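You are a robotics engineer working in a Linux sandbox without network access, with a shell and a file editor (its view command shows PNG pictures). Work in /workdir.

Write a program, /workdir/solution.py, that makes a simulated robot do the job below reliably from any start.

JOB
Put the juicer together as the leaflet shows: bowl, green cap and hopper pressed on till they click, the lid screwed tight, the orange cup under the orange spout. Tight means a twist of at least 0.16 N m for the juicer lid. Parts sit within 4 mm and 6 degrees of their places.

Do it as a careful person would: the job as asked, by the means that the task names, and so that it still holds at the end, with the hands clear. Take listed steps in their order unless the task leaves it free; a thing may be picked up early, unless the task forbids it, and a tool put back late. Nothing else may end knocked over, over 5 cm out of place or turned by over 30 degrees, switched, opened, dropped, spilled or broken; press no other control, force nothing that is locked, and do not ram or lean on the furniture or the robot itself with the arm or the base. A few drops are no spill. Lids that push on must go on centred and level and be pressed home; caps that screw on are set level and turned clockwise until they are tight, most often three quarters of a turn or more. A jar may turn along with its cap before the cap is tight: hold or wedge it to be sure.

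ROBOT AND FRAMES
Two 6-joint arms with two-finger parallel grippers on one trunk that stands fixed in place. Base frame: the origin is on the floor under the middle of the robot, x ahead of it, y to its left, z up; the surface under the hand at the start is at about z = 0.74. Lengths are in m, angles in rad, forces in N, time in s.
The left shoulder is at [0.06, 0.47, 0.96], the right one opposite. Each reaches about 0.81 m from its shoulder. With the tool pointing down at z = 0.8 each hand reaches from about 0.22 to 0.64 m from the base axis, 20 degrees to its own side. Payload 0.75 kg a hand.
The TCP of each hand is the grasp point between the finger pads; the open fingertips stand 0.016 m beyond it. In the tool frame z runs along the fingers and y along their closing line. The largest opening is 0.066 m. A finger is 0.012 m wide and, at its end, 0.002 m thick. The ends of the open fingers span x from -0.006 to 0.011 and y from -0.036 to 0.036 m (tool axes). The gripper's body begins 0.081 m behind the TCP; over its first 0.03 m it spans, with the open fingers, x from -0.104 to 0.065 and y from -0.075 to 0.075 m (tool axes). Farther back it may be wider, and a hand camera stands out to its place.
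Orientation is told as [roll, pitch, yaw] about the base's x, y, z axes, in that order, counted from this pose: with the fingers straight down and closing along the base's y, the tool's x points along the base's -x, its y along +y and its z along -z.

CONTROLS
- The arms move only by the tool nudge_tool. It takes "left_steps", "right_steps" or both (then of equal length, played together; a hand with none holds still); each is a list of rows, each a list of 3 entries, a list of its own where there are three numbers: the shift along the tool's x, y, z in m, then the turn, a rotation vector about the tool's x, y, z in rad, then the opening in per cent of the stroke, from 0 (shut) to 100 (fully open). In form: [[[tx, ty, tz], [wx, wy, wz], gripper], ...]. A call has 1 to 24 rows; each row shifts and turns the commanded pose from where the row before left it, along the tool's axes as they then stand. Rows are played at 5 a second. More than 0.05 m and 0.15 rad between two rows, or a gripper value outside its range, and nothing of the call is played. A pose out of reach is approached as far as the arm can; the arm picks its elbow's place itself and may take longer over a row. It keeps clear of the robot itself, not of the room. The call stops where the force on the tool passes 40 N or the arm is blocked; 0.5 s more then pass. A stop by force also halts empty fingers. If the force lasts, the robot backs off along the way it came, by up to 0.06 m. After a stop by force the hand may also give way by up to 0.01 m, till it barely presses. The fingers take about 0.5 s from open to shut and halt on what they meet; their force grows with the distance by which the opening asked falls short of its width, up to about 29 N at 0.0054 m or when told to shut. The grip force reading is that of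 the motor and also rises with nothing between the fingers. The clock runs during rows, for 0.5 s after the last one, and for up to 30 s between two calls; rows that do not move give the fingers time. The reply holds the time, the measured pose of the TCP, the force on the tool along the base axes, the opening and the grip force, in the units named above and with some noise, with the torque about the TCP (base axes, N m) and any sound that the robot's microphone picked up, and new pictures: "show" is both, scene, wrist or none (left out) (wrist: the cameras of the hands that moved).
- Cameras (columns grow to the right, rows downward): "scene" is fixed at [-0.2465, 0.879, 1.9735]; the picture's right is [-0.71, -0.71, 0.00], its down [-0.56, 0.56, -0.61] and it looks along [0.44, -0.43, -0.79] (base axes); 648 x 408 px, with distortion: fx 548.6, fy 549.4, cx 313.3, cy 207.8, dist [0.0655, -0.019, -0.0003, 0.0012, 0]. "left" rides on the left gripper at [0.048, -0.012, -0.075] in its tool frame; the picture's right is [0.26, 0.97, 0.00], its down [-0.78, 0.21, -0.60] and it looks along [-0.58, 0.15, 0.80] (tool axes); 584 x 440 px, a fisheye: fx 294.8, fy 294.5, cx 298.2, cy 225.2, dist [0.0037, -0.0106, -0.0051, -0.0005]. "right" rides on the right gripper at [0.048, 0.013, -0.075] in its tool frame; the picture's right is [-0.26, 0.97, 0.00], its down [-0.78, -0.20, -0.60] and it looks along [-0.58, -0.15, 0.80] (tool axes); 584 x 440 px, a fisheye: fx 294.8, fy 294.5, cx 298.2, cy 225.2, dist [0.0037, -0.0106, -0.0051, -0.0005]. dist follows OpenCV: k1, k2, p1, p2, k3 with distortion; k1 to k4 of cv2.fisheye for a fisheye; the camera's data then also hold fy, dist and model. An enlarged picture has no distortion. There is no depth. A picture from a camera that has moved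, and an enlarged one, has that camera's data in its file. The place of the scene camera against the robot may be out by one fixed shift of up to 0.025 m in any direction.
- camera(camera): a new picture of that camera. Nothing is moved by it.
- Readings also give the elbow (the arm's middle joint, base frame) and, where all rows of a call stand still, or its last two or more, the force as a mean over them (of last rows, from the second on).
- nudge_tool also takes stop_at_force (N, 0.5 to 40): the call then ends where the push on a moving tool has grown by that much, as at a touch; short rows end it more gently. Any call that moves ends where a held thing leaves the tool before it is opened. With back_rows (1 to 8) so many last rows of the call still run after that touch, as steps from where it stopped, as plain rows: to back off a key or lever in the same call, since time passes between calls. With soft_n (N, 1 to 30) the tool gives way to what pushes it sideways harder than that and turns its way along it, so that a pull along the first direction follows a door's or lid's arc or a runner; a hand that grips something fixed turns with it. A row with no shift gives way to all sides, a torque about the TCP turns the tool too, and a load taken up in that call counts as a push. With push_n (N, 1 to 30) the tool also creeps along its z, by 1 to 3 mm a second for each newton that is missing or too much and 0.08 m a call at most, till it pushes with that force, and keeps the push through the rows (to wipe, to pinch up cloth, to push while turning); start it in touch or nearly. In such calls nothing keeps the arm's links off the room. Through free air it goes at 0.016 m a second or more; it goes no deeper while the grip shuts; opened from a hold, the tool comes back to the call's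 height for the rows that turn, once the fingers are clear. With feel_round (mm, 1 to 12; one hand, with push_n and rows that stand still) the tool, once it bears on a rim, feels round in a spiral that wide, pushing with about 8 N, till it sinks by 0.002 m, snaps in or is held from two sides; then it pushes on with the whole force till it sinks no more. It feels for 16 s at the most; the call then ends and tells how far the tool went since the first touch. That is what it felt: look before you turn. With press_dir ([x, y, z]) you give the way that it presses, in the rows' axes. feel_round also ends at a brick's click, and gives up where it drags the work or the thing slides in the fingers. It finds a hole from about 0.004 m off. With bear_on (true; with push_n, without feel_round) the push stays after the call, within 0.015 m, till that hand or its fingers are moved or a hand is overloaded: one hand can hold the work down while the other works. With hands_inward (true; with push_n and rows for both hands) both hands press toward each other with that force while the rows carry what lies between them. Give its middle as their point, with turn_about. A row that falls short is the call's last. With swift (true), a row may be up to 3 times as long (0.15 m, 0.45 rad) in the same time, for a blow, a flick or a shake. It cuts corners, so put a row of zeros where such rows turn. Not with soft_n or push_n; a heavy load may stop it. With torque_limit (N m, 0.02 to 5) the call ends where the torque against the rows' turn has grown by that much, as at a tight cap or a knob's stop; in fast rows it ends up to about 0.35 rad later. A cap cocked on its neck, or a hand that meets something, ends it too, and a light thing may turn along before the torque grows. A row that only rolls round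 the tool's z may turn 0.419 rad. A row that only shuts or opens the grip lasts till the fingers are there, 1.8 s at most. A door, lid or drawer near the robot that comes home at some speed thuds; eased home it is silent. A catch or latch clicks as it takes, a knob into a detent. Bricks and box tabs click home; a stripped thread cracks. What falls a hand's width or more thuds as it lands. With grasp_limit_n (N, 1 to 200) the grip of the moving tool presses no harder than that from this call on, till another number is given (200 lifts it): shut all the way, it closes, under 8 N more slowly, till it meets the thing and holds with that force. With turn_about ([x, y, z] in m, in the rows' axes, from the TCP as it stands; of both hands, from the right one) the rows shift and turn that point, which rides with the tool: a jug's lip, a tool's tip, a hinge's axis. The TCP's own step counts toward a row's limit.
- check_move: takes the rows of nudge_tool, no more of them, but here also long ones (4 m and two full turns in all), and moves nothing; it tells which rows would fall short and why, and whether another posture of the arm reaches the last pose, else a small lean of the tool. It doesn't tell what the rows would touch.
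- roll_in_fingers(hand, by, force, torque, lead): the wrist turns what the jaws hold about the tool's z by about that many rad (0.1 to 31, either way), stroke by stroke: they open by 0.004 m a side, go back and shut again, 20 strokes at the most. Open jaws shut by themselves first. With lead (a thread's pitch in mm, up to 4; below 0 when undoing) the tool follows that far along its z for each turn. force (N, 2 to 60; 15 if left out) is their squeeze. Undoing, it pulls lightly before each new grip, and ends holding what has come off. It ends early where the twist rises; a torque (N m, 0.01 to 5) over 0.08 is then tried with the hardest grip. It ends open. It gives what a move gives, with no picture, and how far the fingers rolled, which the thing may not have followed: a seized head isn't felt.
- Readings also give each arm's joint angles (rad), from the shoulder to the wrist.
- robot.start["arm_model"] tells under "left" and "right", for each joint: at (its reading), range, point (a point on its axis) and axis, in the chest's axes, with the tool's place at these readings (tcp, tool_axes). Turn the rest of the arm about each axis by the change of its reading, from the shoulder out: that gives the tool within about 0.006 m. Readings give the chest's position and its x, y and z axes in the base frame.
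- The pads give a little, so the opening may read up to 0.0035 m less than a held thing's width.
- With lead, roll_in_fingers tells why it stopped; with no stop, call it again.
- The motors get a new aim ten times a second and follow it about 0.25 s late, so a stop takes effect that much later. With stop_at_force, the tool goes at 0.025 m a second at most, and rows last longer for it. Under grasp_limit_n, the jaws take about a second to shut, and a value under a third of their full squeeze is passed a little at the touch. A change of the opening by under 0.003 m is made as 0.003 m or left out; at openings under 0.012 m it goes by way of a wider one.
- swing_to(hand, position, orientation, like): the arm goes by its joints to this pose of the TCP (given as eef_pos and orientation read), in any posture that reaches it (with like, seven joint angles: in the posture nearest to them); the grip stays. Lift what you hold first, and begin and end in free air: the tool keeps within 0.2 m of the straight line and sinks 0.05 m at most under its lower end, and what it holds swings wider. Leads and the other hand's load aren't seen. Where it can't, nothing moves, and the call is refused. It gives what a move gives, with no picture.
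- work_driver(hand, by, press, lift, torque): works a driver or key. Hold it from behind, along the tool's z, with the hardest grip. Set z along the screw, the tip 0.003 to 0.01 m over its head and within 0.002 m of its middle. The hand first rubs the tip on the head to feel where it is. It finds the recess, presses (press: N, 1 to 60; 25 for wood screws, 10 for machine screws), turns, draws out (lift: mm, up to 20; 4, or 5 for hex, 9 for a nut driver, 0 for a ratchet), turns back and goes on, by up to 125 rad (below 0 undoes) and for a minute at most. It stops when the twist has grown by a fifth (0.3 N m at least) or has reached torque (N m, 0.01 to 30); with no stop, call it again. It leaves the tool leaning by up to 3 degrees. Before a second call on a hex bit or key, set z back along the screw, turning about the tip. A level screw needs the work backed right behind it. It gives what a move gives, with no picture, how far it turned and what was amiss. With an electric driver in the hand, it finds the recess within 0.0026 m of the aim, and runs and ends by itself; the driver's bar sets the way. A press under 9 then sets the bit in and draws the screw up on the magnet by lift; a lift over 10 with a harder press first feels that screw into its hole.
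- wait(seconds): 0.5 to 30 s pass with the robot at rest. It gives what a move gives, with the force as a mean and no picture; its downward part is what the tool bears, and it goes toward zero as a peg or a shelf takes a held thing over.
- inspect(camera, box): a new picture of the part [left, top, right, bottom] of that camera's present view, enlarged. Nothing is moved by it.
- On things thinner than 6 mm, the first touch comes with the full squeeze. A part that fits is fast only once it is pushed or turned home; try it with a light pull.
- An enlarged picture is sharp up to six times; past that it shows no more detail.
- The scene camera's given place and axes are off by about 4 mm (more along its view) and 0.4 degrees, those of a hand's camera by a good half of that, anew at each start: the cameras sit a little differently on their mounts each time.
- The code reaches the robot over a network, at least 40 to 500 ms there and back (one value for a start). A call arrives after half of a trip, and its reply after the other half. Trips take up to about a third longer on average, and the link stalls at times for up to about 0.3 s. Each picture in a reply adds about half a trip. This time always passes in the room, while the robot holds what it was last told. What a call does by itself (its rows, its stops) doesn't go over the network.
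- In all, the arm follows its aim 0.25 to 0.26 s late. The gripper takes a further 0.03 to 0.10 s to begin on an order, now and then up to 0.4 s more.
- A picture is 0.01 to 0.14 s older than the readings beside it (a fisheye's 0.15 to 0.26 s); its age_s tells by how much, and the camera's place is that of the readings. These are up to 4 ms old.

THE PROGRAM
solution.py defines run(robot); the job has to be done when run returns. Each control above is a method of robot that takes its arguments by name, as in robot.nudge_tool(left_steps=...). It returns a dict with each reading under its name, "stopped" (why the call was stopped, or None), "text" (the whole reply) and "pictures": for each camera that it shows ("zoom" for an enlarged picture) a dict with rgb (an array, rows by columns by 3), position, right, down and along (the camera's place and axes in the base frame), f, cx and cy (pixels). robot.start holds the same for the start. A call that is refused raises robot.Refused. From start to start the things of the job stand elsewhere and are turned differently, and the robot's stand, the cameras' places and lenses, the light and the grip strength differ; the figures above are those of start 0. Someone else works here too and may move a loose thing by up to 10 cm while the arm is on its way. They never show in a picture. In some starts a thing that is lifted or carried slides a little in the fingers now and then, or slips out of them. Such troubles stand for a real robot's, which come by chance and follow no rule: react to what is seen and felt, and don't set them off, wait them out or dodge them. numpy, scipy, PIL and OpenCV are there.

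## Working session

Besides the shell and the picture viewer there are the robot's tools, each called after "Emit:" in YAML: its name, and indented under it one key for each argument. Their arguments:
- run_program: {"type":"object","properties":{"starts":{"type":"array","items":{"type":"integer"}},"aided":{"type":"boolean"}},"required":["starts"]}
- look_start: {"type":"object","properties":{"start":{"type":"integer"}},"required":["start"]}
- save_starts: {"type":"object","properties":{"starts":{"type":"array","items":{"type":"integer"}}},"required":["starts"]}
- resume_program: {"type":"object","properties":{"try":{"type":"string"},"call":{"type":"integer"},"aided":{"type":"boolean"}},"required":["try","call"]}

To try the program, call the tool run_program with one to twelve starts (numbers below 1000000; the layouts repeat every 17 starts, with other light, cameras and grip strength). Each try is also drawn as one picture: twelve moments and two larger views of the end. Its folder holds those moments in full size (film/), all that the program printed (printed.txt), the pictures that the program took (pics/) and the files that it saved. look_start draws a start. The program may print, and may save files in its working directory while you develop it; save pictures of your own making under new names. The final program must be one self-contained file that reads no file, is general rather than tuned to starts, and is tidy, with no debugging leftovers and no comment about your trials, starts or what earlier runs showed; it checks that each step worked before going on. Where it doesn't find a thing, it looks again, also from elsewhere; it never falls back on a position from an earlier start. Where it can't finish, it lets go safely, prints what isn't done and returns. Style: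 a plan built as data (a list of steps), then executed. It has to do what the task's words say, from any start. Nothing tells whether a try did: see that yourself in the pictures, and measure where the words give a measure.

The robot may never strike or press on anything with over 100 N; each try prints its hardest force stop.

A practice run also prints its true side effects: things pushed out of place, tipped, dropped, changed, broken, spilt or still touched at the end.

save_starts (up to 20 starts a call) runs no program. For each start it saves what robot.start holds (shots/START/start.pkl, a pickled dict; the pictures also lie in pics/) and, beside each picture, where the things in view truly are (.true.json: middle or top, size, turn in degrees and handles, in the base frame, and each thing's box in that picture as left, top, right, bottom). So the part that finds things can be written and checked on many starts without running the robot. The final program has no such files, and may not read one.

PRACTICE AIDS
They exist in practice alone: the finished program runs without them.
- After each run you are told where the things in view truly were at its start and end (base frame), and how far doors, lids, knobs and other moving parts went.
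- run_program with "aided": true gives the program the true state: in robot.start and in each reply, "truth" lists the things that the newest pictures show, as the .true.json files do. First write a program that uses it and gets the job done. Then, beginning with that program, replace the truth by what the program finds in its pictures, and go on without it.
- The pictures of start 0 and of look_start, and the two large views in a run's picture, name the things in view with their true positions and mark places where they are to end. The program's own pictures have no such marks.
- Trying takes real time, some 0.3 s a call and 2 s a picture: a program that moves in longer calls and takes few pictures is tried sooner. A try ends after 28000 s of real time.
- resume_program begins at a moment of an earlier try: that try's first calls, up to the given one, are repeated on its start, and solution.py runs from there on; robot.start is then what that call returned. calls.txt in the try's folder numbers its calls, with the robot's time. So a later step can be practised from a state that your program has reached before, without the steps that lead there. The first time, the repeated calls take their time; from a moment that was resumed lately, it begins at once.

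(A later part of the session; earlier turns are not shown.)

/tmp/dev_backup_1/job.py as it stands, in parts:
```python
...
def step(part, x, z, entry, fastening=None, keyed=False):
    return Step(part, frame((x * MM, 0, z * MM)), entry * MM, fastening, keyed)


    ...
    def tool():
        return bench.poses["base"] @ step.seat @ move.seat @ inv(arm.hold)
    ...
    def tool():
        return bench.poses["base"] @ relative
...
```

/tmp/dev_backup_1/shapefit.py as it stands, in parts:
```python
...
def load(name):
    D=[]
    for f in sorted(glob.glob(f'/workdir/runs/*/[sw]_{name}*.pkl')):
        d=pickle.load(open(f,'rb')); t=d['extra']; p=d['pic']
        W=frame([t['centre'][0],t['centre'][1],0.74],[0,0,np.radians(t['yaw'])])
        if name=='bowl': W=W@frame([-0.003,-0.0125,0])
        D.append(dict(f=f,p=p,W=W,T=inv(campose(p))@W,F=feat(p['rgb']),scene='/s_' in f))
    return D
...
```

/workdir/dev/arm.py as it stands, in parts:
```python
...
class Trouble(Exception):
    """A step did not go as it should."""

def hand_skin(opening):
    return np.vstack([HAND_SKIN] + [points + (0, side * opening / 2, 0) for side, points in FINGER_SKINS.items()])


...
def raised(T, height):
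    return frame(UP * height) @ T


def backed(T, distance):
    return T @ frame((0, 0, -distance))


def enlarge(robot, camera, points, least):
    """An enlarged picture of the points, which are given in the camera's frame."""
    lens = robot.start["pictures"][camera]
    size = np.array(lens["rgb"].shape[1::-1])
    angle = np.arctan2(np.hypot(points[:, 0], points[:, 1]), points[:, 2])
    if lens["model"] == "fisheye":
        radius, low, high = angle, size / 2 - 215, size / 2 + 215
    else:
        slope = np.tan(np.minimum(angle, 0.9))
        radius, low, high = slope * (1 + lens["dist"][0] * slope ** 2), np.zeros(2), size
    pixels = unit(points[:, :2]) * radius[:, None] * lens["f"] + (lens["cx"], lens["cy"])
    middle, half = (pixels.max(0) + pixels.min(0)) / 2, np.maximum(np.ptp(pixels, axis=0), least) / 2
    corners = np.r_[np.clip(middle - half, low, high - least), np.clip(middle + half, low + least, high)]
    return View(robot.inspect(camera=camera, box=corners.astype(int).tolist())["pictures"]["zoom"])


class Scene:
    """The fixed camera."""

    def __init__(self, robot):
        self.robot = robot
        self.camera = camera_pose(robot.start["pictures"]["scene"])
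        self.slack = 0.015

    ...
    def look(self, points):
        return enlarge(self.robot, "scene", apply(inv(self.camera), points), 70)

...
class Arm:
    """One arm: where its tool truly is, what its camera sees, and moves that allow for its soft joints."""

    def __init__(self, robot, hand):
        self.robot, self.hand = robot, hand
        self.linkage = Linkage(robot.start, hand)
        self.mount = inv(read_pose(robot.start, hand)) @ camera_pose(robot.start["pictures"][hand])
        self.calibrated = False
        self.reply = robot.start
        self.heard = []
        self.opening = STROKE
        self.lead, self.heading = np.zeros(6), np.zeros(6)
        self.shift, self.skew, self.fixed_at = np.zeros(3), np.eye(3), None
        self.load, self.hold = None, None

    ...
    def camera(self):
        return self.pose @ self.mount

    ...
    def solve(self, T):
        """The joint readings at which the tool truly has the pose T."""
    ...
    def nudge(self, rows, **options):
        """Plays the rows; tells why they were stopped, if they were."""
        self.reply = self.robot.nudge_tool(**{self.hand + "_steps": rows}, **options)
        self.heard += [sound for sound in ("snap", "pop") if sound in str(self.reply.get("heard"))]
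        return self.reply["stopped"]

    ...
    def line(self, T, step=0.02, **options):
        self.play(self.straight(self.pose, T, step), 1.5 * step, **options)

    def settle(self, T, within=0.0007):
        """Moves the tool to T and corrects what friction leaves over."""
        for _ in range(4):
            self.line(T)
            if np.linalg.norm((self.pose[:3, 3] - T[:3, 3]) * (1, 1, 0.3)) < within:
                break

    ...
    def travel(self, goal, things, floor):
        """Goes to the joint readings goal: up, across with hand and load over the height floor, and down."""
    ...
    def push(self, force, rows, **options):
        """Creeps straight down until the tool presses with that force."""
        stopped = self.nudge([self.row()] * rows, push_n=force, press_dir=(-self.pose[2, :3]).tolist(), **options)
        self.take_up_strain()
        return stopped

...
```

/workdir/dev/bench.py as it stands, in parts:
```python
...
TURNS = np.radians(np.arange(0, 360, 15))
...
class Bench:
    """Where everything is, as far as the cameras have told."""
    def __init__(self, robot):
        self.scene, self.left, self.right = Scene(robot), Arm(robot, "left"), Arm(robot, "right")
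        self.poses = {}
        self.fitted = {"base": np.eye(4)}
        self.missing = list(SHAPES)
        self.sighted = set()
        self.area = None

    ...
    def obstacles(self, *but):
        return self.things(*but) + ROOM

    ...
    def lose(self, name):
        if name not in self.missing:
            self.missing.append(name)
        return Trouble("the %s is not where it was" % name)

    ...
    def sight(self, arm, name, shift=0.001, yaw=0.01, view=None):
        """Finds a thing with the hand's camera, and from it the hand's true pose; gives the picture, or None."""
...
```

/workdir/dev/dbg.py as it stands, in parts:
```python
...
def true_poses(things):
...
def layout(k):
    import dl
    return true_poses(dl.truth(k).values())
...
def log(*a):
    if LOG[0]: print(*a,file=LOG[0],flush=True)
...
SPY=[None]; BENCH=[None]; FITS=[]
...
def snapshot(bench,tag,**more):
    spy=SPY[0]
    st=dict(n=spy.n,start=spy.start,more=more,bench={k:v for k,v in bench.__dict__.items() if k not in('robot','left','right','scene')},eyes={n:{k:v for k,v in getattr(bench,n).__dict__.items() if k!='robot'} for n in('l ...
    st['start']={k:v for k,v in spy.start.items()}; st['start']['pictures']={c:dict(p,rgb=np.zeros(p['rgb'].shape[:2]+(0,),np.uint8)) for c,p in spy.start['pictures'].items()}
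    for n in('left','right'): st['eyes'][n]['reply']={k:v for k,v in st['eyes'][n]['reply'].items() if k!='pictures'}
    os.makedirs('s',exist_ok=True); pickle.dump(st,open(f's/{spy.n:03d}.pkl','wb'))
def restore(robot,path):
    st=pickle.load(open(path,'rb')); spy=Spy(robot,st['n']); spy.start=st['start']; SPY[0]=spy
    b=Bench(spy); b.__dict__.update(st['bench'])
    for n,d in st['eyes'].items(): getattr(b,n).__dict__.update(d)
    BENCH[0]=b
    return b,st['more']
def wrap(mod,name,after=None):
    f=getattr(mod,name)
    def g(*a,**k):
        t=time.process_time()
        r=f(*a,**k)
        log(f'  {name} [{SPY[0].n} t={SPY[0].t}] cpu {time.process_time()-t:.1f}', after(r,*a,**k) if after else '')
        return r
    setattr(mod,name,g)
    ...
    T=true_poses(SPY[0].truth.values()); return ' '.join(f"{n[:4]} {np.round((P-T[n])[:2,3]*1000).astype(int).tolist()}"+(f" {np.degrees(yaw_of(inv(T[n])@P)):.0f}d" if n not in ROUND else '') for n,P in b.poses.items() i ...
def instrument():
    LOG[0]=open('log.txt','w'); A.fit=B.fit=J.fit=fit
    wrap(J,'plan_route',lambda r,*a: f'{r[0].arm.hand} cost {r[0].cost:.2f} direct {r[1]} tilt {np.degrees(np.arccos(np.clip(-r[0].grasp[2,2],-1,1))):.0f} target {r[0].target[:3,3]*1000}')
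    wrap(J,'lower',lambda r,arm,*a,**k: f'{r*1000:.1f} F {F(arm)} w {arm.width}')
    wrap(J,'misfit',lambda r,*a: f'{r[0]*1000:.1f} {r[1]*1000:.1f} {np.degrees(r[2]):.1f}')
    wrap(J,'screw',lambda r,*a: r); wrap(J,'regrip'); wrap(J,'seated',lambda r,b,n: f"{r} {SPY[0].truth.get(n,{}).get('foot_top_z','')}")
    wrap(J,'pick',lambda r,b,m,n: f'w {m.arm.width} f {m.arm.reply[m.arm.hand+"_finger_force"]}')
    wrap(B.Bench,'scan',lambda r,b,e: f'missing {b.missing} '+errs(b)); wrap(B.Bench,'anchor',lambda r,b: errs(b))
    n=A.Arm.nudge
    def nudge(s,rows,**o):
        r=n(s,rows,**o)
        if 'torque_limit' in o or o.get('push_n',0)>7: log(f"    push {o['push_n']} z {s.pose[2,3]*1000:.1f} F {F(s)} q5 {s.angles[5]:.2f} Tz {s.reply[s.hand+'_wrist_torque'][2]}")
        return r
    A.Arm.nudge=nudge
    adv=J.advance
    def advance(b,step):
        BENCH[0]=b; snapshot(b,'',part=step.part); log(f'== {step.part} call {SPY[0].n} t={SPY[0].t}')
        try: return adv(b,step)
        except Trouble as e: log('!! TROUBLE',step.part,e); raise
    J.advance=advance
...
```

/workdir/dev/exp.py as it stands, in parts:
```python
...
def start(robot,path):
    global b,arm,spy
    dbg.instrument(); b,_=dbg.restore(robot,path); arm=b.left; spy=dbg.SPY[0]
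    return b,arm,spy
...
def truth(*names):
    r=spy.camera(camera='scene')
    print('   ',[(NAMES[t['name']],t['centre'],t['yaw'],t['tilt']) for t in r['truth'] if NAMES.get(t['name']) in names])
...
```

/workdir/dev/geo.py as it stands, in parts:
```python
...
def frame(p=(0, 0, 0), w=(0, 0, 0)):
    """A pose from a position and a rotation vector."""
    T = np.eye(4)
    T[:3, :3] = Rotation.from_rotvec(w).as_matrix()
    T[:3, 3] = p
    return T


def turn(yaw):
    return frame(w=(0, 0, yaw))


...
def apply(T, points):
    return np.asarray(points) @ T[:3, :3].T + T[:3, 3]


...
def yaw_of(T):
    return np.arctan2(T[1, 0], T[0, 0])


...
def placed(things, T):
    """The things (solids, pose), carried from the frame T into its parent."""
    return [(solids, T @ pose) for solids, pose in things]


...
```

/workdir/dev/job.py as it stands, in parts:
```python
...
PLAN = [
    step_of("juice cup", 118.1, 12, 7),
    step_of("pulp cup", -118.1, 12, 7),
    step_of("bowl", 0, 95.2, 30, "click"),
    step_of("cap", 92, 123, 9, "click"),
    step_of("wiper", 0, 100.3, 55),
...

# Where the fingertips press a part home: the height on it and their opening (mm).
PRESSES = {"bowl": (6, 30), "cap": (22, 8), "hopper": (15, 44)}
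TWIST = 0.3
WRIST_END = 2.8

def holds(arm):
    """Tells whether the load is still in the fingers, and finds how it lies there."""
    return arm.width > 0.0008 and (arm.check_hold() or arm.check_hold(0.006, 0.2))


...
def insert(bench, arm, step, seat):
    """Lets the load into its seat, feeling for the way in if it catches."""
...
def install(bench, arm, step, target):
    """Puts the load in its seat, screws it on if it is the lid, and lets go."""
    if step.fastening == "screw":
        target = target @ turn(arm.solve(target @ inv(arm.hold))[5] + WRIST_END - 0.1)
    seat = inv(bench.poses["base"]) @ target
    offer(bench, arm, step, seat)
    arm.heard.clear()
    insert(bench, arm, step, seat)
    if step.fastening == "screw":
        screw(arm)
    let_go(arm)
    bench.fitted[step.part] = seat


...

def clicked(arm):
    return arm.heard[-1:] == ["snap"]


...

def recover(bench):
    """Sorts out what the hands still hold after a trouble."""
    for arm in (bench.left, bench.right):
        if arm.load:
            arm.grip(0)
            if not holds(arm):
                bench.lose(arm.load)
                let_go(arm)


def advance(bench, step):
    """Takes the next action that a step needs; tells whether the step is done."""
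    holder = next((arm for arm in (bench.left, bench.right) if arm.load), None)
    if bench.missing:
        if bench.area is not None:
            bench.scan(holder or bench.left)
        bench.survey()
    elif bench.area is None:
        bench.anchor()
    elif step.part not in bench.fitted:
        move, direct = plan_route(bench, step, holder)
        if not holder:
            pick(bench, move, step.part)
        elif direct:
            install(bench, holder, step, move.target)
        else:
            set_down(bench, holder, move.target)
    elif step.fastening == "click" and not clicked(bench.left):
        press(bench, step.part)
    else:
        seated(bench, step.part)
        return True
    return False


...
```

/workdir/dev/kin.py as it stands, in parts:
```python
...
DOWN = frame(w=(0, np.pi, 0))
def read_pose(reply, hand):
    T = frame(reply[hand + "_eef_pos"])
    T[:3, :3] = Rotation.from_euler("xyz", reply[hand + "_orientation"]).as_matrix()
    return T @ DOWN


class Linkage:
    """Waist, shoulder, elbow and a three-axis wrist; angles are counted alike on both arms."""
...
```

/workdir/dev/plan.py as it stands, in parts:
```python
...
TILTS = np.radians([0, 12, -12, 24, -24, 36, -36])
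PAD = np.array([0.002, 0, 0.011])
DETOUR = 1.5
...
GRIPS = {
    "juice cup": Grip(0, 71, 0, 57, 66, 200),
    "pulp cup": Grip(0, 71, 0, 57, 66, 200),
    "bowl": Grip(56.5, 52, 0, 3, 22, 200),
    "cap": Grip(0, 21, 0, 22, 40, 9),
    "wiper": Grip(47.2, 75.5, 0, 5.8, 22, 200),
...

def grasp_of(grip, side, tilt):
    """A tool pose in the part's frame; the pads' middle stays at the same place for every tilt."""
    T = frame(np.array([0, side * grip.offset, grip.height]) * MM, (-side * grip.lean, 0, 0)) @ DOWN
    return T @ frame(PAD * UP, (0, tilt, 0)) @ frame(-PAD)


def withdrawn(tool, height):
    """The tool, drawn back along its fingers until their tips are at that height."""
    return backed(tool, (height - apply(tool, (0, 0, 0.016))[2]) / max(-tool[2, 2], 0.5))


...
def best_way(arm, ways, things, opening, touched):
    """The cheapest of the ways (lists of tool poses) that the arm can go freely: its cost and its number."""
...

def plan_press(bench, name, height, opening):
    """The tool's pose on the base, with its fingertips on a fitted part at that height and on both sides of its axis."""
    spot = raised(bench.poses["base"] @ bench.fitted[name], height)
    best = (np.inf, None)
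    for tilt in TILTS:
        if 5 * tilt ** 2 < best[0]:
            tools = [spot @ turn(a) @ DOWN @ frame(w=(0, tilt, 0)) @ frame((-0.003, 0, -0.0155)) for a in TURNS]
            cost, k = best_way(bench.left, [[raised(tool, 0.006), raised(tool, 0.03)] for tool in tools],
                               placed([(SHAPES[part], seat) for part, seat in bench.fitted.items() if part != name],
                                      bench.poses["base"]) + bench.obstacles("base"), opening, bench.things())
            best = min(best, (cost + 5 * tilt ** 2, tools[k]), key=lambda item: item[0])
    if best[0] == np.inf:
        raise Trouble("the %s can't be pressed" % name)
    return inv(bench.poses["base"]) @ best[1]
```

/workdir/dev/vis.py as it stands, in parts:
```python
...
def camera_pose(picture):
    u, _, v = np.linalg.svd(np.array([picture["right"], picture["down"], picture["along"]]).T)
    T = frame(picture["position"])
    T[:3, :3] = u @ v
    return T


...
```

```bash
cd /workdir/dev; python - <<'E'
import re
def sub(f,a,b,n=1):
    s=open(f).read(); assert s.count(a)>=1,(f,a); open(f,'w').write(s.replace(a,b) if n==0 else s.replace(a,b,n))
sub('arm.py','''def hand_skin(opening):''','''class Link:
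    """The robot's calls; it keeps count of the catches that were heard to take and to let go."""

    def __init__(self, robot):
        self.robot, self.start = robot, robot.start
        self.clicks = 0

    def call(self, control, **arguments):
        try:
            reply = getattr(self.robot, control)(**arguments)
        except self.robot.Refused as refusal:
            raise Trouble("%s was refused: %s" % (control, refusal))
        heard = str(reply.get("heard"))
        self.clicks += heard.count("snap") - heard.count("pop")
        return reply


def hand_skin(opening):''')
sub('arm.py','def enlarge(robot, camera','def enlarge(link, camera')
sub('arm.py','lens = robot.start["pictures"][camera]','lens = link.start["pictures"][camera]')
sub('arm.py','robot.inspect(camera=camera,','link.call("inspect", camera=camera,')
sub('arm.py','''    def __init__(self, robot):
        self.robot = robot
        self.camera = camera_pose(robot.start''','''    def __init__(self, link):
        self.link = link
        self.camera = camera_pose(link.start''')
sub('arm.py','enlarge(self.robot,','enlarge(self.link,',0)
sub('arm.py','''    def __init__(self, robot, hand):
        self.robot, self.hand = robot, hand
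        self.linkage = Linkage(robot.start, hand)
        self.mount = inv(read_pose(robot.start, hand)) @ camera_pose(robot.start["pictures"][hand])
        self.calibrated = False
        self.reply = robot.start
        self.heard = []
''','''    def __init__(self, link, hand):
        self.link, self.hand, self.reply = link, hand, link.start
        self.linkage = Linkage(link.start, hand)
        self.mount = inv(read_pose(link.start, hand)) @ camera_pose(link.start["pictures"][hand])
        self.calibrated = False
''')
sub('arm.py','''self.robot.nudge_tool(**{self.hand + "_steps": rows}, **options)
        self.heard += [sound for sound in ("snap", "pop") if sound in str(self.reply.get("heard"))]
''','''self.link.call("nudge_tool", **{self.hand + "_steps": rows}, **options)
''')
sub('bench.py','''        self.scene, self.left, self.right = Scene(robot), Arm(robot, "left"), Arm(robot, "right")
''','''        self.link = Link(robot)
        self.scene, self.left, self.right = Scene(self.link), Arm(self.link, "left"), Arm(self.link, "right")
''')
s=open('plan.py').read()
s=s[:s.index('def plan_press')]+'''def press_poses(tool, top):
    """Just over the touch, a little farther off, and clear of a part whose top is at that height."""
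    near = raised(tool, 0.008)
    return [near, backed(near, 0.008), withdrawn(near, max(top + 0.015, tool[2, 3] + 0.015))]


def plan_press(bench, name):
    """Where the fingertips best press on a fitted part: their opening, and the tool's pose on the base."""
    base, pose = bench.poses["base"], bench.poses["base"] @ bench.fitted[name]
    others = placed([(SHAPES[part], seat) for part, seat in bench.fitted.items() if part != name], base)
    top = apply(pose, SKINS[name])[:, 2].max()
    best = (np.inf, None, None)
    for x, y, z, opening in np.multiply(PRESSES[name], MM):
        for tilt in STEEP_TILTS:
            cost = 5 * tilt ** 2 + 100 * np.hypot(x, y)
            if cost < best[0]:
                tools = [pose @ frame((x, y, z), (0, 0, a)) @ DOWN @ frame(w=(0, tilt, 0)) @ frame(-TIP) for a in TURNS]
                more, k = best_way(bench.left, [press_poses(tool, top) for tool in tools],
                                   others + bench.obstacles("base"), opening, [(SHAPES[name], pose)])
                best = min(best, (cost + more, opening, inv(base) @ tools[k]), key=lambda item: item[0])
    if best[0] == np.inf:
        raise Trouble("the %s can't be pressed" % name)
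    return best[1:]
'''
s=s.replace('''PAD = np''','''STEEP_TILTS = np.radians([0, 12, -12, 24, -24, 36, -36, 48, -48])
TIP = np.array([0.003, 0, 0.0155])
PAD = np''')
s=s.replace('''

def grasp_of''','''
# Where the fingertips may press a part home (x, y, z on it) and their opening (mm).
PRESSES = {
    "bowl": [(0, 0, 6, 30), (-69, 0, 32.2, 0), (0, 69, 43.2, 0), (69, 0, 26.5, 0)],
    "cap": [(0, 0, 22, 8)],
    "hopper": [(0, 0, 15, 42)],
}


def grasp_of''',1)
open('plan.py','w').write(s)
s=open('job.py').read()
s=s.replace('''
# Where the fingertips press a part home: the height on it and their opening (mm).
PRESSES = {"bowl": (6, 30), "cap": (22, 8), "hopper": (15, 44)}
''','')
s=s.replace('''    return arm.width > 0.0008 and (''','''    return arm.width > (GRIPS[arm.load].width - 5) * MM and (''')
s=s.replace('''    arm.heard.clear()
''','')
a=s.index('def clicked'); b=s.index('def recover')
s=s[:a]+'''def unlatched(bench):
    """How many of the parts that have been put on still have to click, or have to click again."""
    return len(set(bench.fitted) & set(PRESSES)) - bench.link.clicks


def press(bench, name):
    """Presses a part with the fingertips, harder and harder until it clicks."""
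    arm, clicks = bench.left, bench.link.clicks
    arm.opening, relative = plan_press(bench, name)

    def poses():
        base = bench.poses["base"]
        return press_poses(base @ relative, apply(base @ bench.fitted[name], SKINS[name])[:, 2].max())
    bench.travel(arm, arm.solve(poses()[2]))
    if not bench.sight(arm, "base", 0.002, 0.02):
        raise bench.lose("base")
    arm.settle(poses()[1])
    arm.line(poses()[0])
    for force, rows in ((8, 7), (15, 4), (22, 4), (28, 5), (30, 8)):
        if bench.link.clicks == clicks:
            arm.push(force, rows)
    arm.line(poses()[0])
    arm.line(poses()[2])


def latch(bench, step):
    """Presses the step's part home, and any earlier one that was heard to come loose."""
    for name in dict.fromkeys([step.part, *PRESSES]):
        if unlatched(bench) > 0 and name in PRESSES and name in bench.fitted:
            press(bench, name)
    if unlatched(bench) > 0:
        raise Trouble("a part did not click")


'''+s[b:]
s=s.replace('''    elif step.fastening == "click" and not clicked(bench.left):
        press(bench, step.part)
''','''    elif unlatched(bench) > 0:
        latch(bench, step)
''')
open('job.py','w').write(s)
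s=open('dbg.py').read()
s=s.replace("if k not in('robot','left','right','scene')}","if k not in('link','left','right','scene')},clicks=bench.link.clicks").replace("if k!='robot'}","if k!='link'}")
s=s.replace("b.__dict__.update(st['bench'])","b.__dict__.update(st['bench']); b.link.clicks=st.get('clicks',0)")
s=s.replace('''def instrument():''','''def rel(b,arm,seat):
    """estimated and true offset of the load from its seat"""
    t=SPY[0].truth; est=(arm.pose@arm.hold)[:3,3]-(b.poses['base']@seat)[:3,3]
    if arm.load not in t or 'base' not in t: return f'est {est*1000}'
    T=true_poses([t[arm.load],t['base']]); B=T['base'].copy(); B[:3,:3]=(B@turn(np.clip(yaw_of(inv(B)@b.poses['base']),-0.009,0.009)))[:3,:3]
    tr=T[arm.load][:3,3]-(B@seat)[:3,3]
    return f'REL {arm.load} est {est*1000} true {tr*1000} err {(est-tr)*1000} tilt {t[arm.load]["tilt"]}'
def instrument():''')
s=s.replace('''    wrap(J,'misfit',lambda r,*a: f'{r[0]*1000:.1f} {r[1]*1000:.1f} {np.degrees(r[2]):.1f}')''','''    wrap(J,'misfit',lambda r,*a: f'{np.degrees(r[2]):.1f} '+rel(*a)); wrap(J,'offer',lambda r,b,arm,step,seat: rel(b,arm,seat))
    wrap(J,'press',lambda r,b,n: f'{n} clicks {b.link.clicks}')''')
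open('dbg.py','w').write(s)
E
cat > /workdir/solution.py <<'E'
import sys; sys.path.insert(0,'/workdir/dev')
import dbg
def run(robot): dbg.run(robot)
E
cp /workdir/solution.py /workdir/dev/stub.txt
cat > t_press.py <<'E'
import dbg,pickle,time
from dbg import *
class R: 
    Refused=Exception
    def __init__(s,k): s.start=pickle.load(open(f'/workdir/shots/{k}/start.pkl','rb'))
for k in range(17):
    b=Bench(R(k)); L=layout(k); b.poses={n:L[n] for n in('base','leaflet') if n in L}; out=[]
    for st in PLAN:
        b.fitted[st.part]=st.seat
        for n in ([st.part] if st.part in PRESSES else [])+(['bowl'] if st.part in('lid','pusher') else []):
            t=time.time()
            try: o,T=plan_press(b,n); out.append(f"{st.part[:3]}/{n[:3]} o{o*1000:.0f} t{np.degrees(np.arccos(-T[2,2])):.0f} {np.round(apply(T,TIP)[:2]*1000).astype(int).tolist()} {time.time()-t:.1f}s")
            except Trouble as e: out.append(f'{st.part}/{n} FAIL')
    print(k,' | '.join(out))
E
OMP_NUM_THREADS=1 python t_press.py
```

```text
0 bow/bow o30 t0 [0, 0] 0.3s | cap/cap o8 t12 [92, 0] 0.0s | lid/bow o0 t12 [0, 69] 3.0s | hop/hop o42 t0 [0, 0] 0.2s | pus/bow o0 t24 [-69, 0] 4.0s
1 bow/bow o30 tnan [0, 0] 0.3s | cap/cap o8 tnan [92, 0] 0.0s | lid/bow o0 t12 [0, 69] 3.2s | hop/hop o42 tnan [0, 0] 0.3s | pus/bow o0 t24 [0, 69] 4.3s
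2 bow/bow o30 t0 [0, 0] 0.3s | cap/cap o8 t12 [92, 0] 0.0s | lid/bow o0 t24 [-69, 0] 3.0s | hop/hop o42 t0 [0, 0] 0.2s | pus/bow o0 t24 [-69, 0] 3.5s
3 bow/bow o30 t0 [0, 0] 0.3s | cap/cap o8 t0 [92, 0] 0.0s | lid/bow o0 t12 [0, 69] 3.6s | hop/hop o42 t0 [0, 0] 0.3s | pus/bow o0 t24 [-69, 0] 4.7s
4 bow/bow o30 t0 [0, 0] 0.3s | cap/cap o8 t0 [92, 0] 0.0s | lid/bow o0 t12 [0, 69] 3.7s | hop/hop o42 t0 [0, 0] 0.3s | pus/bow o0 t24 [-69, 0] 4.2s
5 bow/bow o30 t0 [0, 0] 0.3s | cap/cap o8 t0 [92, 0] 0.0s | lid/bow o0 t24 [-69, 0] 3.5s | hop/hop o42 t0 [0, 0] 0.3s | pus/bow o0 t24 [-69, 0] 4.1s
6 bow/bow o30 t0 [0, 0] 0.3s | cap/cap o8 t0 [92, 0] 0.0s | lid/bow o0 t12 [0, 69] 3.3s | hop/hop o42 t0 [0, 0] 0.3s | pus/bow o0 t24 [0, 69] 4.4s
7 bow/bow o30 t0 [0, 0] 0.3s | cap/cap o8 t0 [92, 0] 0.0s | lid/bow o0 t24 [-69, 0] 3.3s | hop/hop o42 t0 [0, 0] 0.3s | pus/bow o0 t24 [-69, 0] 4.1s
8 bow/bow o30 t0 [0, 0] 0.3s | cap/cap o8 t0 [92, 0] 0.0s | lid/bow o0 t24 [-69, 0] 3.4s | hop/hop o42 t0 [0, 0] 0.2s | pus/bow o0 t24 [-69, 0] 4.0s
9 bow/bow o30 t0 [0, 0] 0.3s | cap/cap o8 t12 [92, 0] 0.0s | lid/bow o0 t24 [-69, 0] 3.2s | hop/hop o42 t0 [0, 0] 0.2s | pus/bow o0 t24 [-69, 0] 3.6s
10 bow/bow o30 t0 [0, 0] 0.3s | cap/cap o8 t0 [92, 0] 0.0s | lid/bow o0 t24 [-69, 0] 3.2s | hop/hop o42 t0 [0, 0] 0.2s | pus/bow o0 t24 [-69, 0] 3.8s
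11 bow/bow o30 t0 [0, 0] 0.3s | cap/cap o8 t0 [92, 0] 0.0s | lid/bow o0 t12 [0, 69] 3.5s | hop/hop o42 t0 [0, 0] 0.3s | pus/bow o0 t24 [-69, 0] 4.6s
12 bow/bow o30 t0 [0, 0] 0.3s | cap/cap o8 t0 [92, 0] 0.0s | lid/bow o0 t12 [0, 69] 3.4s | hop/hop o42 t0 [0, 0] 0.3s | pus/bow o0 t24 [-69, 0] 4.5s
13 bow/bow o30 t0 [0, 0] 0.3s | cap/cap o8 t0 [92, 0] 0.0s | lid/bow o0 t12 [0, 69] 3.9s | hop/hop o42 t0 [0, 0] 0.3s | pus/bow o0 t24 [-69, 0] 4.5s
14 bow/bow o30 t0 [0, 0] 0.3s | cap/cap o8 t0 [92, 0] 0.0s | lid/bow o0 t12 [0, 69] 3.5s | hop/hop o42 t0 [0, 0] 0.3s | pus/bow o0 t24 [-69, 0] 4.7s
15 bow/bow o30 t0 [0, 0] 0.3s | cap/cap o8 t0 [92, 0] 0.0s | lid/bow o0 t12 [0, 69] 3.5s | hop/hop o42 t0 [0, 0] 0.3s | pus/bow o0 t24 [-69, 0] 4.4s
16 bow/bow o30 t0 [0, 0] 0.3s | cap/cap o8 t0 [92, 0] 0.0s | lid/bow o0 t12 [0, 69] 3.7s | hop/hop o42 t0 [0, 0] 0.3s | pus/bow o0 t24 [-69, 0] 4.2s/workdir/dev/t_press.py:12: RuntimeWarning: invalid value encountered in arccos
  try: o,T=plan_press(b,n); out.append(f"{st.part[:3]}/{n[:3]} o{o*1000:.0f} t{np.degrees(np.arccos(-T[2,2])):.0f} {np.round(apply(T,TIP)[:2]*1000).astype(int).tolist()} {time.time()-t:.1f}s")
```

```bash
cd /workdir/dev; python - <<'E'
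s=open('dbg.py').read()
s+='''    verdict()
def verdict():
    spy=SPY[0]; r=spy.camera(camera='scene')
    if 'truth' not in r: return
    T=true_poses(spy.truth.values()); bad=[]
    for st in PLAN:
        e=(T[st.part][:3,3]-(T['base']@st.seat)[:3,3])*1000 if st.part in T else np.full(3,999.)
        if np.linalg.norm(e[:2])>3.2 or abs(e[2])>1.4 or spy.truth[st.part]['tilt']>3: bad.append(f"{st.part} {e} tilt {spy.truth.get(st.part,{}).get('tilt')}")
    log('VERDICT','OK' if not bad and BENCH[0].link.clicks==3 else 'FAIL',bad,'clicks',BENCH[0].link.clicks,'t',spy.t)
'''
open('dbg.py','w').write(s)
E
cat > /workdir/sum.sh <<'E'
#!/bin/bash
# summary of runs: troubles, odd sounds, truth moves, verdicts
for d in "$@"; do echo "### $d"; grep -E "TROUBLE|TRUTH|VERDICT|heard: [^s]|heard: snap.|feel_round|stopped in row.*(limit|blocked)|seated .* False|regrip|screw \[|direct False" $d/log.txt | sed -e 's/ cpu [0-9.]*//' -e "s/{'push_n': 6, 'feel_round': 4} the left tool went since the first touch/feel/" | cut -c1-${W:-190}; grep -A12 Traceback $d/printed.txt | tail -5; done
E
chmod +x /workdir/sum.sh
```

```text
(no output)
```

Emit:
run_program:
  starts: [0,1,2,4]
  aided: true

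```text
start 0: the program ran to its end; ended at 74 s after 56 calls; force stops 0; side effects: none; picture: runs/028_start0/film.png
truly, at the start (base frame, m): juicer base middle [0.459, 0.206, 0.802], turned -2.0 degrees; juice cup middle [0.324, 0.031, 0.779], turned 159.0 degrees; pulp cup middle [0.317, -0.076, 0.779], turned -30.0 degrees; wiper frame middle [0.658, 0.704, 0.775], turned -154.0 degrees; juicer strainer middle [0.559, -0.015, 0.782], turned -88.0 degrees; juicer auger middle [0.449, 0.015, 0.787], turned -95.0 degrees; food pusher middle [0.343, -0.195, 0.786], turned -55.0 degrees; juicer bowl middle [0.375, 0.602, 0.77], turned -76.0 degrees; drip stop cap middle [0.458, -0.198, 0.751], turned -151.0 degrees; juicer lid middle [0.598, 0.482, 0.792], turned 166.0 degrees; juicer hopper middle [0.58, -0.209, 0.758], turned -85.0 degrees
truly, at the end (base frame, m): juicer base middle [0.459, 0.206, 0.802], turned -2.0 degrees; juice cup middle [0.578, 0.201, 0.791], turned -159.0 degrees; pulp cup middle [0.317, -0.076, 0.779], turned -30.0 degrees; wiper frame middle [0.658, 0.704, 0.775], turned -154.0 degrees; juicer strainer middle [0.559, -0.015, 0.782], turned -88.0 degrees; juicer auger middle [0.449, 0.015, 0.787], turned -95.0 degrees; food pusher middle [0.343, -0.195, 0.786], turned -55.0 degrees; juicer bowl middle [0.375, 0.602, 0.77], turned -76.0 degrees; drip stop cap middle [0.458, -0.198, 0.751], turned -151.0 degrees; juicer lid middle [0.598, 0.482, 0.792], turned 166.0 degrees; juicer hopper middle [0.58, -0.209, 0.758], turned -85.0 degrees
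pulp cup: no arm can bring the pulp cup to its place
pulp cup: no arm can bring the pulp cup to its place
pulp cup: no arm can bring the pulp cup to its place
pulp cup: no arm can bring the pulp cup to its place
pulp cup: no arm can bring the pulp cup to its place
pulp cup: no arm can bring the pulp cup to its place
Not done (gave up): pulp cup, bowl, cap, wiper, strainer, auger, lid, hopper, pusher

start 1: the program ran to its end; ended at 667 s after 382 calls; force stops 0; side effects: none; picture: runs/028_start1/film.png
truly, at the start (base frame, m): juicer base middle [0.468, 0.276, 0.802], turned 177.0 degrees; juice cup middle [0.359, -0.018, 0.779], turned 17.0 degrees; pulp cup middle [0.433, -0.268, 0.779], turned 125.0 degrees; wiper frame middle [0.652, 0.679, 0.775], turned 0.0 degrees; juicer strainer middle [0.578, 0.072, 0.782], turned 118.0 degrees; juicer auger middle [0.315, -0.114, 0.787], turned -127.0 degrees; food pusher middle [0.444, 0.028, 0.786], turned 16.0 degrees; juicer bowl middle [0.397, 0.642, 0.77], turned -87.0 degrees; drip stop cap middle [0.457, -0.084, 0.751], turned 49.0 degrees; juicer lid middle [0.576, 0.492, 0.792], turned -19.0 degrees; juicer hopper middle [0.614, -0.13, 0.758], turned 23.0 degrees
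truly, at the end (base frame, m): juicer base middle [0.468, 0.276, 0.802], turned 177.0 degrees; juice cup middle [0.352, 0.283, 0.791], turned 88.0 degrees; pulp cup middle [0.587, 0.269, 0.791], turned -154.0 degrees; wiper frame middle [0.469, 0.277, 0.875], turned 55.0 degrees; juicer strainer middle [0.469, 0.277, 0.883], turned 113.0 degrees; juicer auger middle [0.468, 0.277, 0.891], turned -85.0 degrees; food pusher middle [0.467, 0.277, 0.995], turned 43.0 degrees; juicer bowl middle [0.464, 0.264, 0.865], turned 177.0 degrees; drip stop cap middle [0.376, 0.281, 0.874], turned 137.0 degrees; juicer lid middle [0.468, 0.276, 0.938], turned -67.0 degrees; juicer hopper middle [0.468, 0.276, 0.997], turned 72.0 degrees

start 2: the program ran to its end; ended at 795 s after 484 calls; force stops 0; side effects: none; picture: runs/028_start2/film.png
truly, at the start (base frame, m): juicer base middle [0.397, 0.1, 0.802], turned -90.0 degrees; juice cup middle [0.241, -0.283, 0.779], turned 111.0 degrees; pulp cup middle [0.368, -0.376, 0.779], turned 58.0 degrees; wiper frame middle [0.543, 0.502, 0.775], turned -5.0 degrees; juicer strainer middle [0.364, -0.256, 0.782], turned -95.0 degrees; juicer auger middle [0.253, -0.415, 0.787], turned -158.0 degrees; food pusher middle [0.245, 0.027, 0.786], turned -33.0 degrees; juicer bowl middle [0.28, 0.401, 0.77], turned -74.0 degrees; drip stop cap middle [0.271, 0.176, 0.751], turned 21.0 degrees; juicer lid middle [0.472, 0.345, 0.792], turned -176.0 degrees; juicer hopper middle [0.522, -0.228, 0.758], turned -106.0 degrees
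truly, at the end (base frame, m): juicer base middle [0.397, 0.1, 0.802], turned -90.0 degrees; juice cup middle [0.399, -0.018, 0.791], turned 64.0 degrees; pulp cup middle [0.397, 0.217, 0.791], turned 0.0 degrees; wiper frame middle [0.399, 0.099, 0.875], turned -51.0 degrees; juicer strainer middle [0.397, 0.099, 0.883], turned -130.0 degrees; juicer auger middle [0.398, 0.1, 0.891], turned -108.0 degrees; food pusher middle [0.398, 0.099, 0.995], turned -63.0 degrees; juicer bowl middle [0.409, 0.097, 0.865], turned -90.0 degrees; drip stop cap middle [0.397, 0.008, 0.874], turned 62.0 degrees; juicer lid middle [0.397, 0.1, 0.938], turned 127.0 degrees; juicer hopper middle [0.397, 0.1, 0.997], turned -75.0 degrees
auger: the auger doesn't go into its seat

start 4: the program crashed; ended at 422 s after 287 calls; force stops 0; side effects: jc wiper is still touched; picture: runs/028_start4/film.png
truly, at the start (base frame, m): juicer base middle [0.465, 0.301, 0.802], turned -90.0 degrees; juice cup middle [0.313, 0.404, 0.779], turned 40.0 degrees; pulp cup middle [0.277, -0.057, 0.779], turned -163.0 degrees; wiper frame middle [0.515, 0.7, 0.775], turned 141.0 degrees; juicer strainer middle [0.627, 0.056, 0.782], turned 97.0 degrees; juicer auger middle [0.351, 0.046, 0.787], turned -48.0 degrees; food pusher middle [0.485, 0.084, 0.786], turned 74.0 degrees; juicer bowl middle [0.3, 0.626, 0.77], turned 93.0 degrees; drip stop cap middle [0.44, -0.178, 0.751], turned -28.0 degrees; juicer lid middle [0.525, 0.544, 0.792], turned -90.0 degrees; juicer hopper middle [0.626, -0.091, 0.758], turned 43.0 degrees
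truly, at the end (base frame, m): juicer base middle [0.465, 0.301, 0.802], turned -90.0 degrees; juice cup middle [0.467, 0.183, 0.791], turned -20.0 degrees; pulp cup middle [0.466, 0.418, 0.791], turned -134.0 degrees; wiper frame middle [0.517, 0.703, 0.812], turned 145.0 degrees; juicer strainer middle [0.627, 0.056, 0.782], turned 97.0 degrees; juicer auger middle [0.351, 0.046, 0.787], turned -48.0 degrees; food pusher middle [0.485, 0.084, 0.786], turned 74.0 degrees; juicer bowl middle [0.477, 0.298, 0.865], turned -90.0 degrees; drip stop cap middle [0.465, 0.209, 0.874], turned 171.0 degrees; juicer lid middle [0.525, 0.544, 0.792], turned -90.0 degrees; juicer hopper middle [0.626, -0.091, 0.758], turned 43.0 degrees
cap: a part did not click
cap: a part did not click
cap: a part did not click
wiper: there is no free way for the left arm
wiper: there is no free way for the left arm
wiper: there is no free way for the left arm
wiper: there is no free way for the left arm
wiper: there is no free way for the left arm
wiper: there is no free way for the left arm
Not done (gave up): wiper, strainer, auger, lid, hopper, pusher
Traceback (most recent call last):
  File "solution.py", line 3, in run
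    def run(robot): dbg.run(robot)
                    ~~~~~~~^^^^^^^
  File "/workdir/dev/dbg.py", line 115, in run
    SPY[0]=Spy(robot); J.run(SPY[0])
                       ~~~~~^^^^^^^^
  File "/workdir/dev/job.py", line 298, in run
    bench.park(bench.left)
    ~~~~~~~~~~^^^^^^^^^^^^
  File "/workdir/dev/bench.py", line 92, in park
    self.travel(arm, goal)
    ~~~~~~~~~~~^^^^^^^^^^^
  File "/workdir/dev/bench.py", line 68, in travel
    arm.travel(goal, self.obstacles(), TABLE_Z + self.top() + 0.02)
    ~~~~~~~~~~^^^^^^^^^^^^^^^^^^^^^^^^^^^^^^^^^^^^^^^^^^^^^^^^^^^^^
  File "/workdir/dev/arm.py", line 289, in travel
    raise Trouble("there is no free way for the %s arm" % self.hand)
arm.Trouble: there is no free way for the left arm
```

```bash
cd /workdir/runs; ../sum.sh 028_*
```

```text
### 028_start0
!! TROUBLE pulp cup no arm can bring the pulp cup to its place
!! TROUBLE pulp cup no arm can bring the pulp cup to its place
!! TROUBLE pulp cup no arm can bring the pulp cup to its place
!! TROUBLE pulp cup no arm can bring the pulp cup to its place
!! TROUBLE pulp cup no arm can bring the pulp cup to its place
!! TROUBLE pulp cup no arm can bring the pulp cup to its place
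VERDICT FAIL ['pulp cup [ -24.  -286.1  -12. ] tilt 0', 'bowl [-96.9 395.9 -95.2] tilt 0', 'cap [ -92.9 -400.8 -123. ] tilt 0', 'wiper [ 199.   498.  -100.3] tilt 0', 'strainer [ 100.  -221.
### 028_start1
  plan_route [66 t=107.3] right cost 0.04 direct False tilt 0 target [340.  -0. 740.]
  plan_route [80 t=132.4] right cost 0.05 direct False tilt 0 target [340.  -0. 740.]
  screw [292 t=503.4] 3.215975509479815
  plan_route [295 t=507.3] right cost 0.51 direct False tilt 41 target [340. -20. 740.]
  plan_route [310 t=537.6] right cost 0.10 direct False tilt 40 target [340. -20. 740.]
VERDICT OK [] clicks 3 t 666.6
### 028_start2
  plan_route [34 t=42.9] right cost 0.04 direct False tilt 0 target [260. -60. 740.]
  plan_route [46 t=65.5] right cost 0.02 direct False tilt 1 target [260. -60. 740.]
  plan_route [83 t=129.2] right cost 0.02 direct False tilt 0 target [260. -60. 740.]
  plan_route [95 t=154.1] right cost 0.02 direct False tilt 0 target [260. -60. 740.]
  plan_route [238 t=366.8] right cost 0.00 direct False tilt 0 target [280. -80. 740.]
  plan_route [250 t=392.6] right cost 0.00 direct False tilt 2 target [280. -80. 740.]
  plan_route [289 t=460.1] right cost 0.00 direct False tilt 0 target [260. -60. 740.]
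  plan_route [301 t=482.6] right cost 0.00 direct False tilt 1 target [260. -60. 740.]
   [341 t=565.4] feel: [-0.0002, -0.0007, -0.0009]
!! TROUBLE auger the auger doesn't go into its seat
  screw [387 t=627.9] 3.1205502739727957
  plan_route [390 t=630.9] right cost 0.31 direct False tilt 41 target [ 400. -140.  740.]
  plan_route [404 t=661.1] right cost 0.08 direct False tilt 40 target [ 400. -140.  740.]
   [441 t=731.3] feel: [-0.0006, -0.0004, -0.0094] | stopped in row 9 (left hand): it sank and bears again, or is held from two sides; the commanded pose is now the measured one
VERDICT OK [] clicks 3 t 794.6
### 028_start4
  plan_route [122 t=158.9] right cost 1.84 direct False tilt 0 target [280. -20. 740.]
  plan_route [133 t=184.8] right cost 0.66 direct False tilt 1 target [280. -20. 740.]
!! TROUBLE cap a part did not click
!! TROUBLE cap a part did not click
!! TROUBLE cap a part did not click
!! TROUBLE wiper there is no free way for the left arm
!! TROUBLE wiper there is no free way for the left arm
!! TROUBLE wiper there is no free way for the left arm
!! TROUBLE wiper there is no free way for the left arm
!! TROUBLE wiper there is no free way for the left arm
!! TROUBLE wiper there is no free way for the left arm
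  File "/workdir/dev/dbg.py", line 115, in run
    SPY[0]=Spy(robot); J.run(SPY[0])
                       ~~~~~^^^^^^^^
  File "/workdir/dev/job.py", line 298, in run
    bench.park(bench.left)
```

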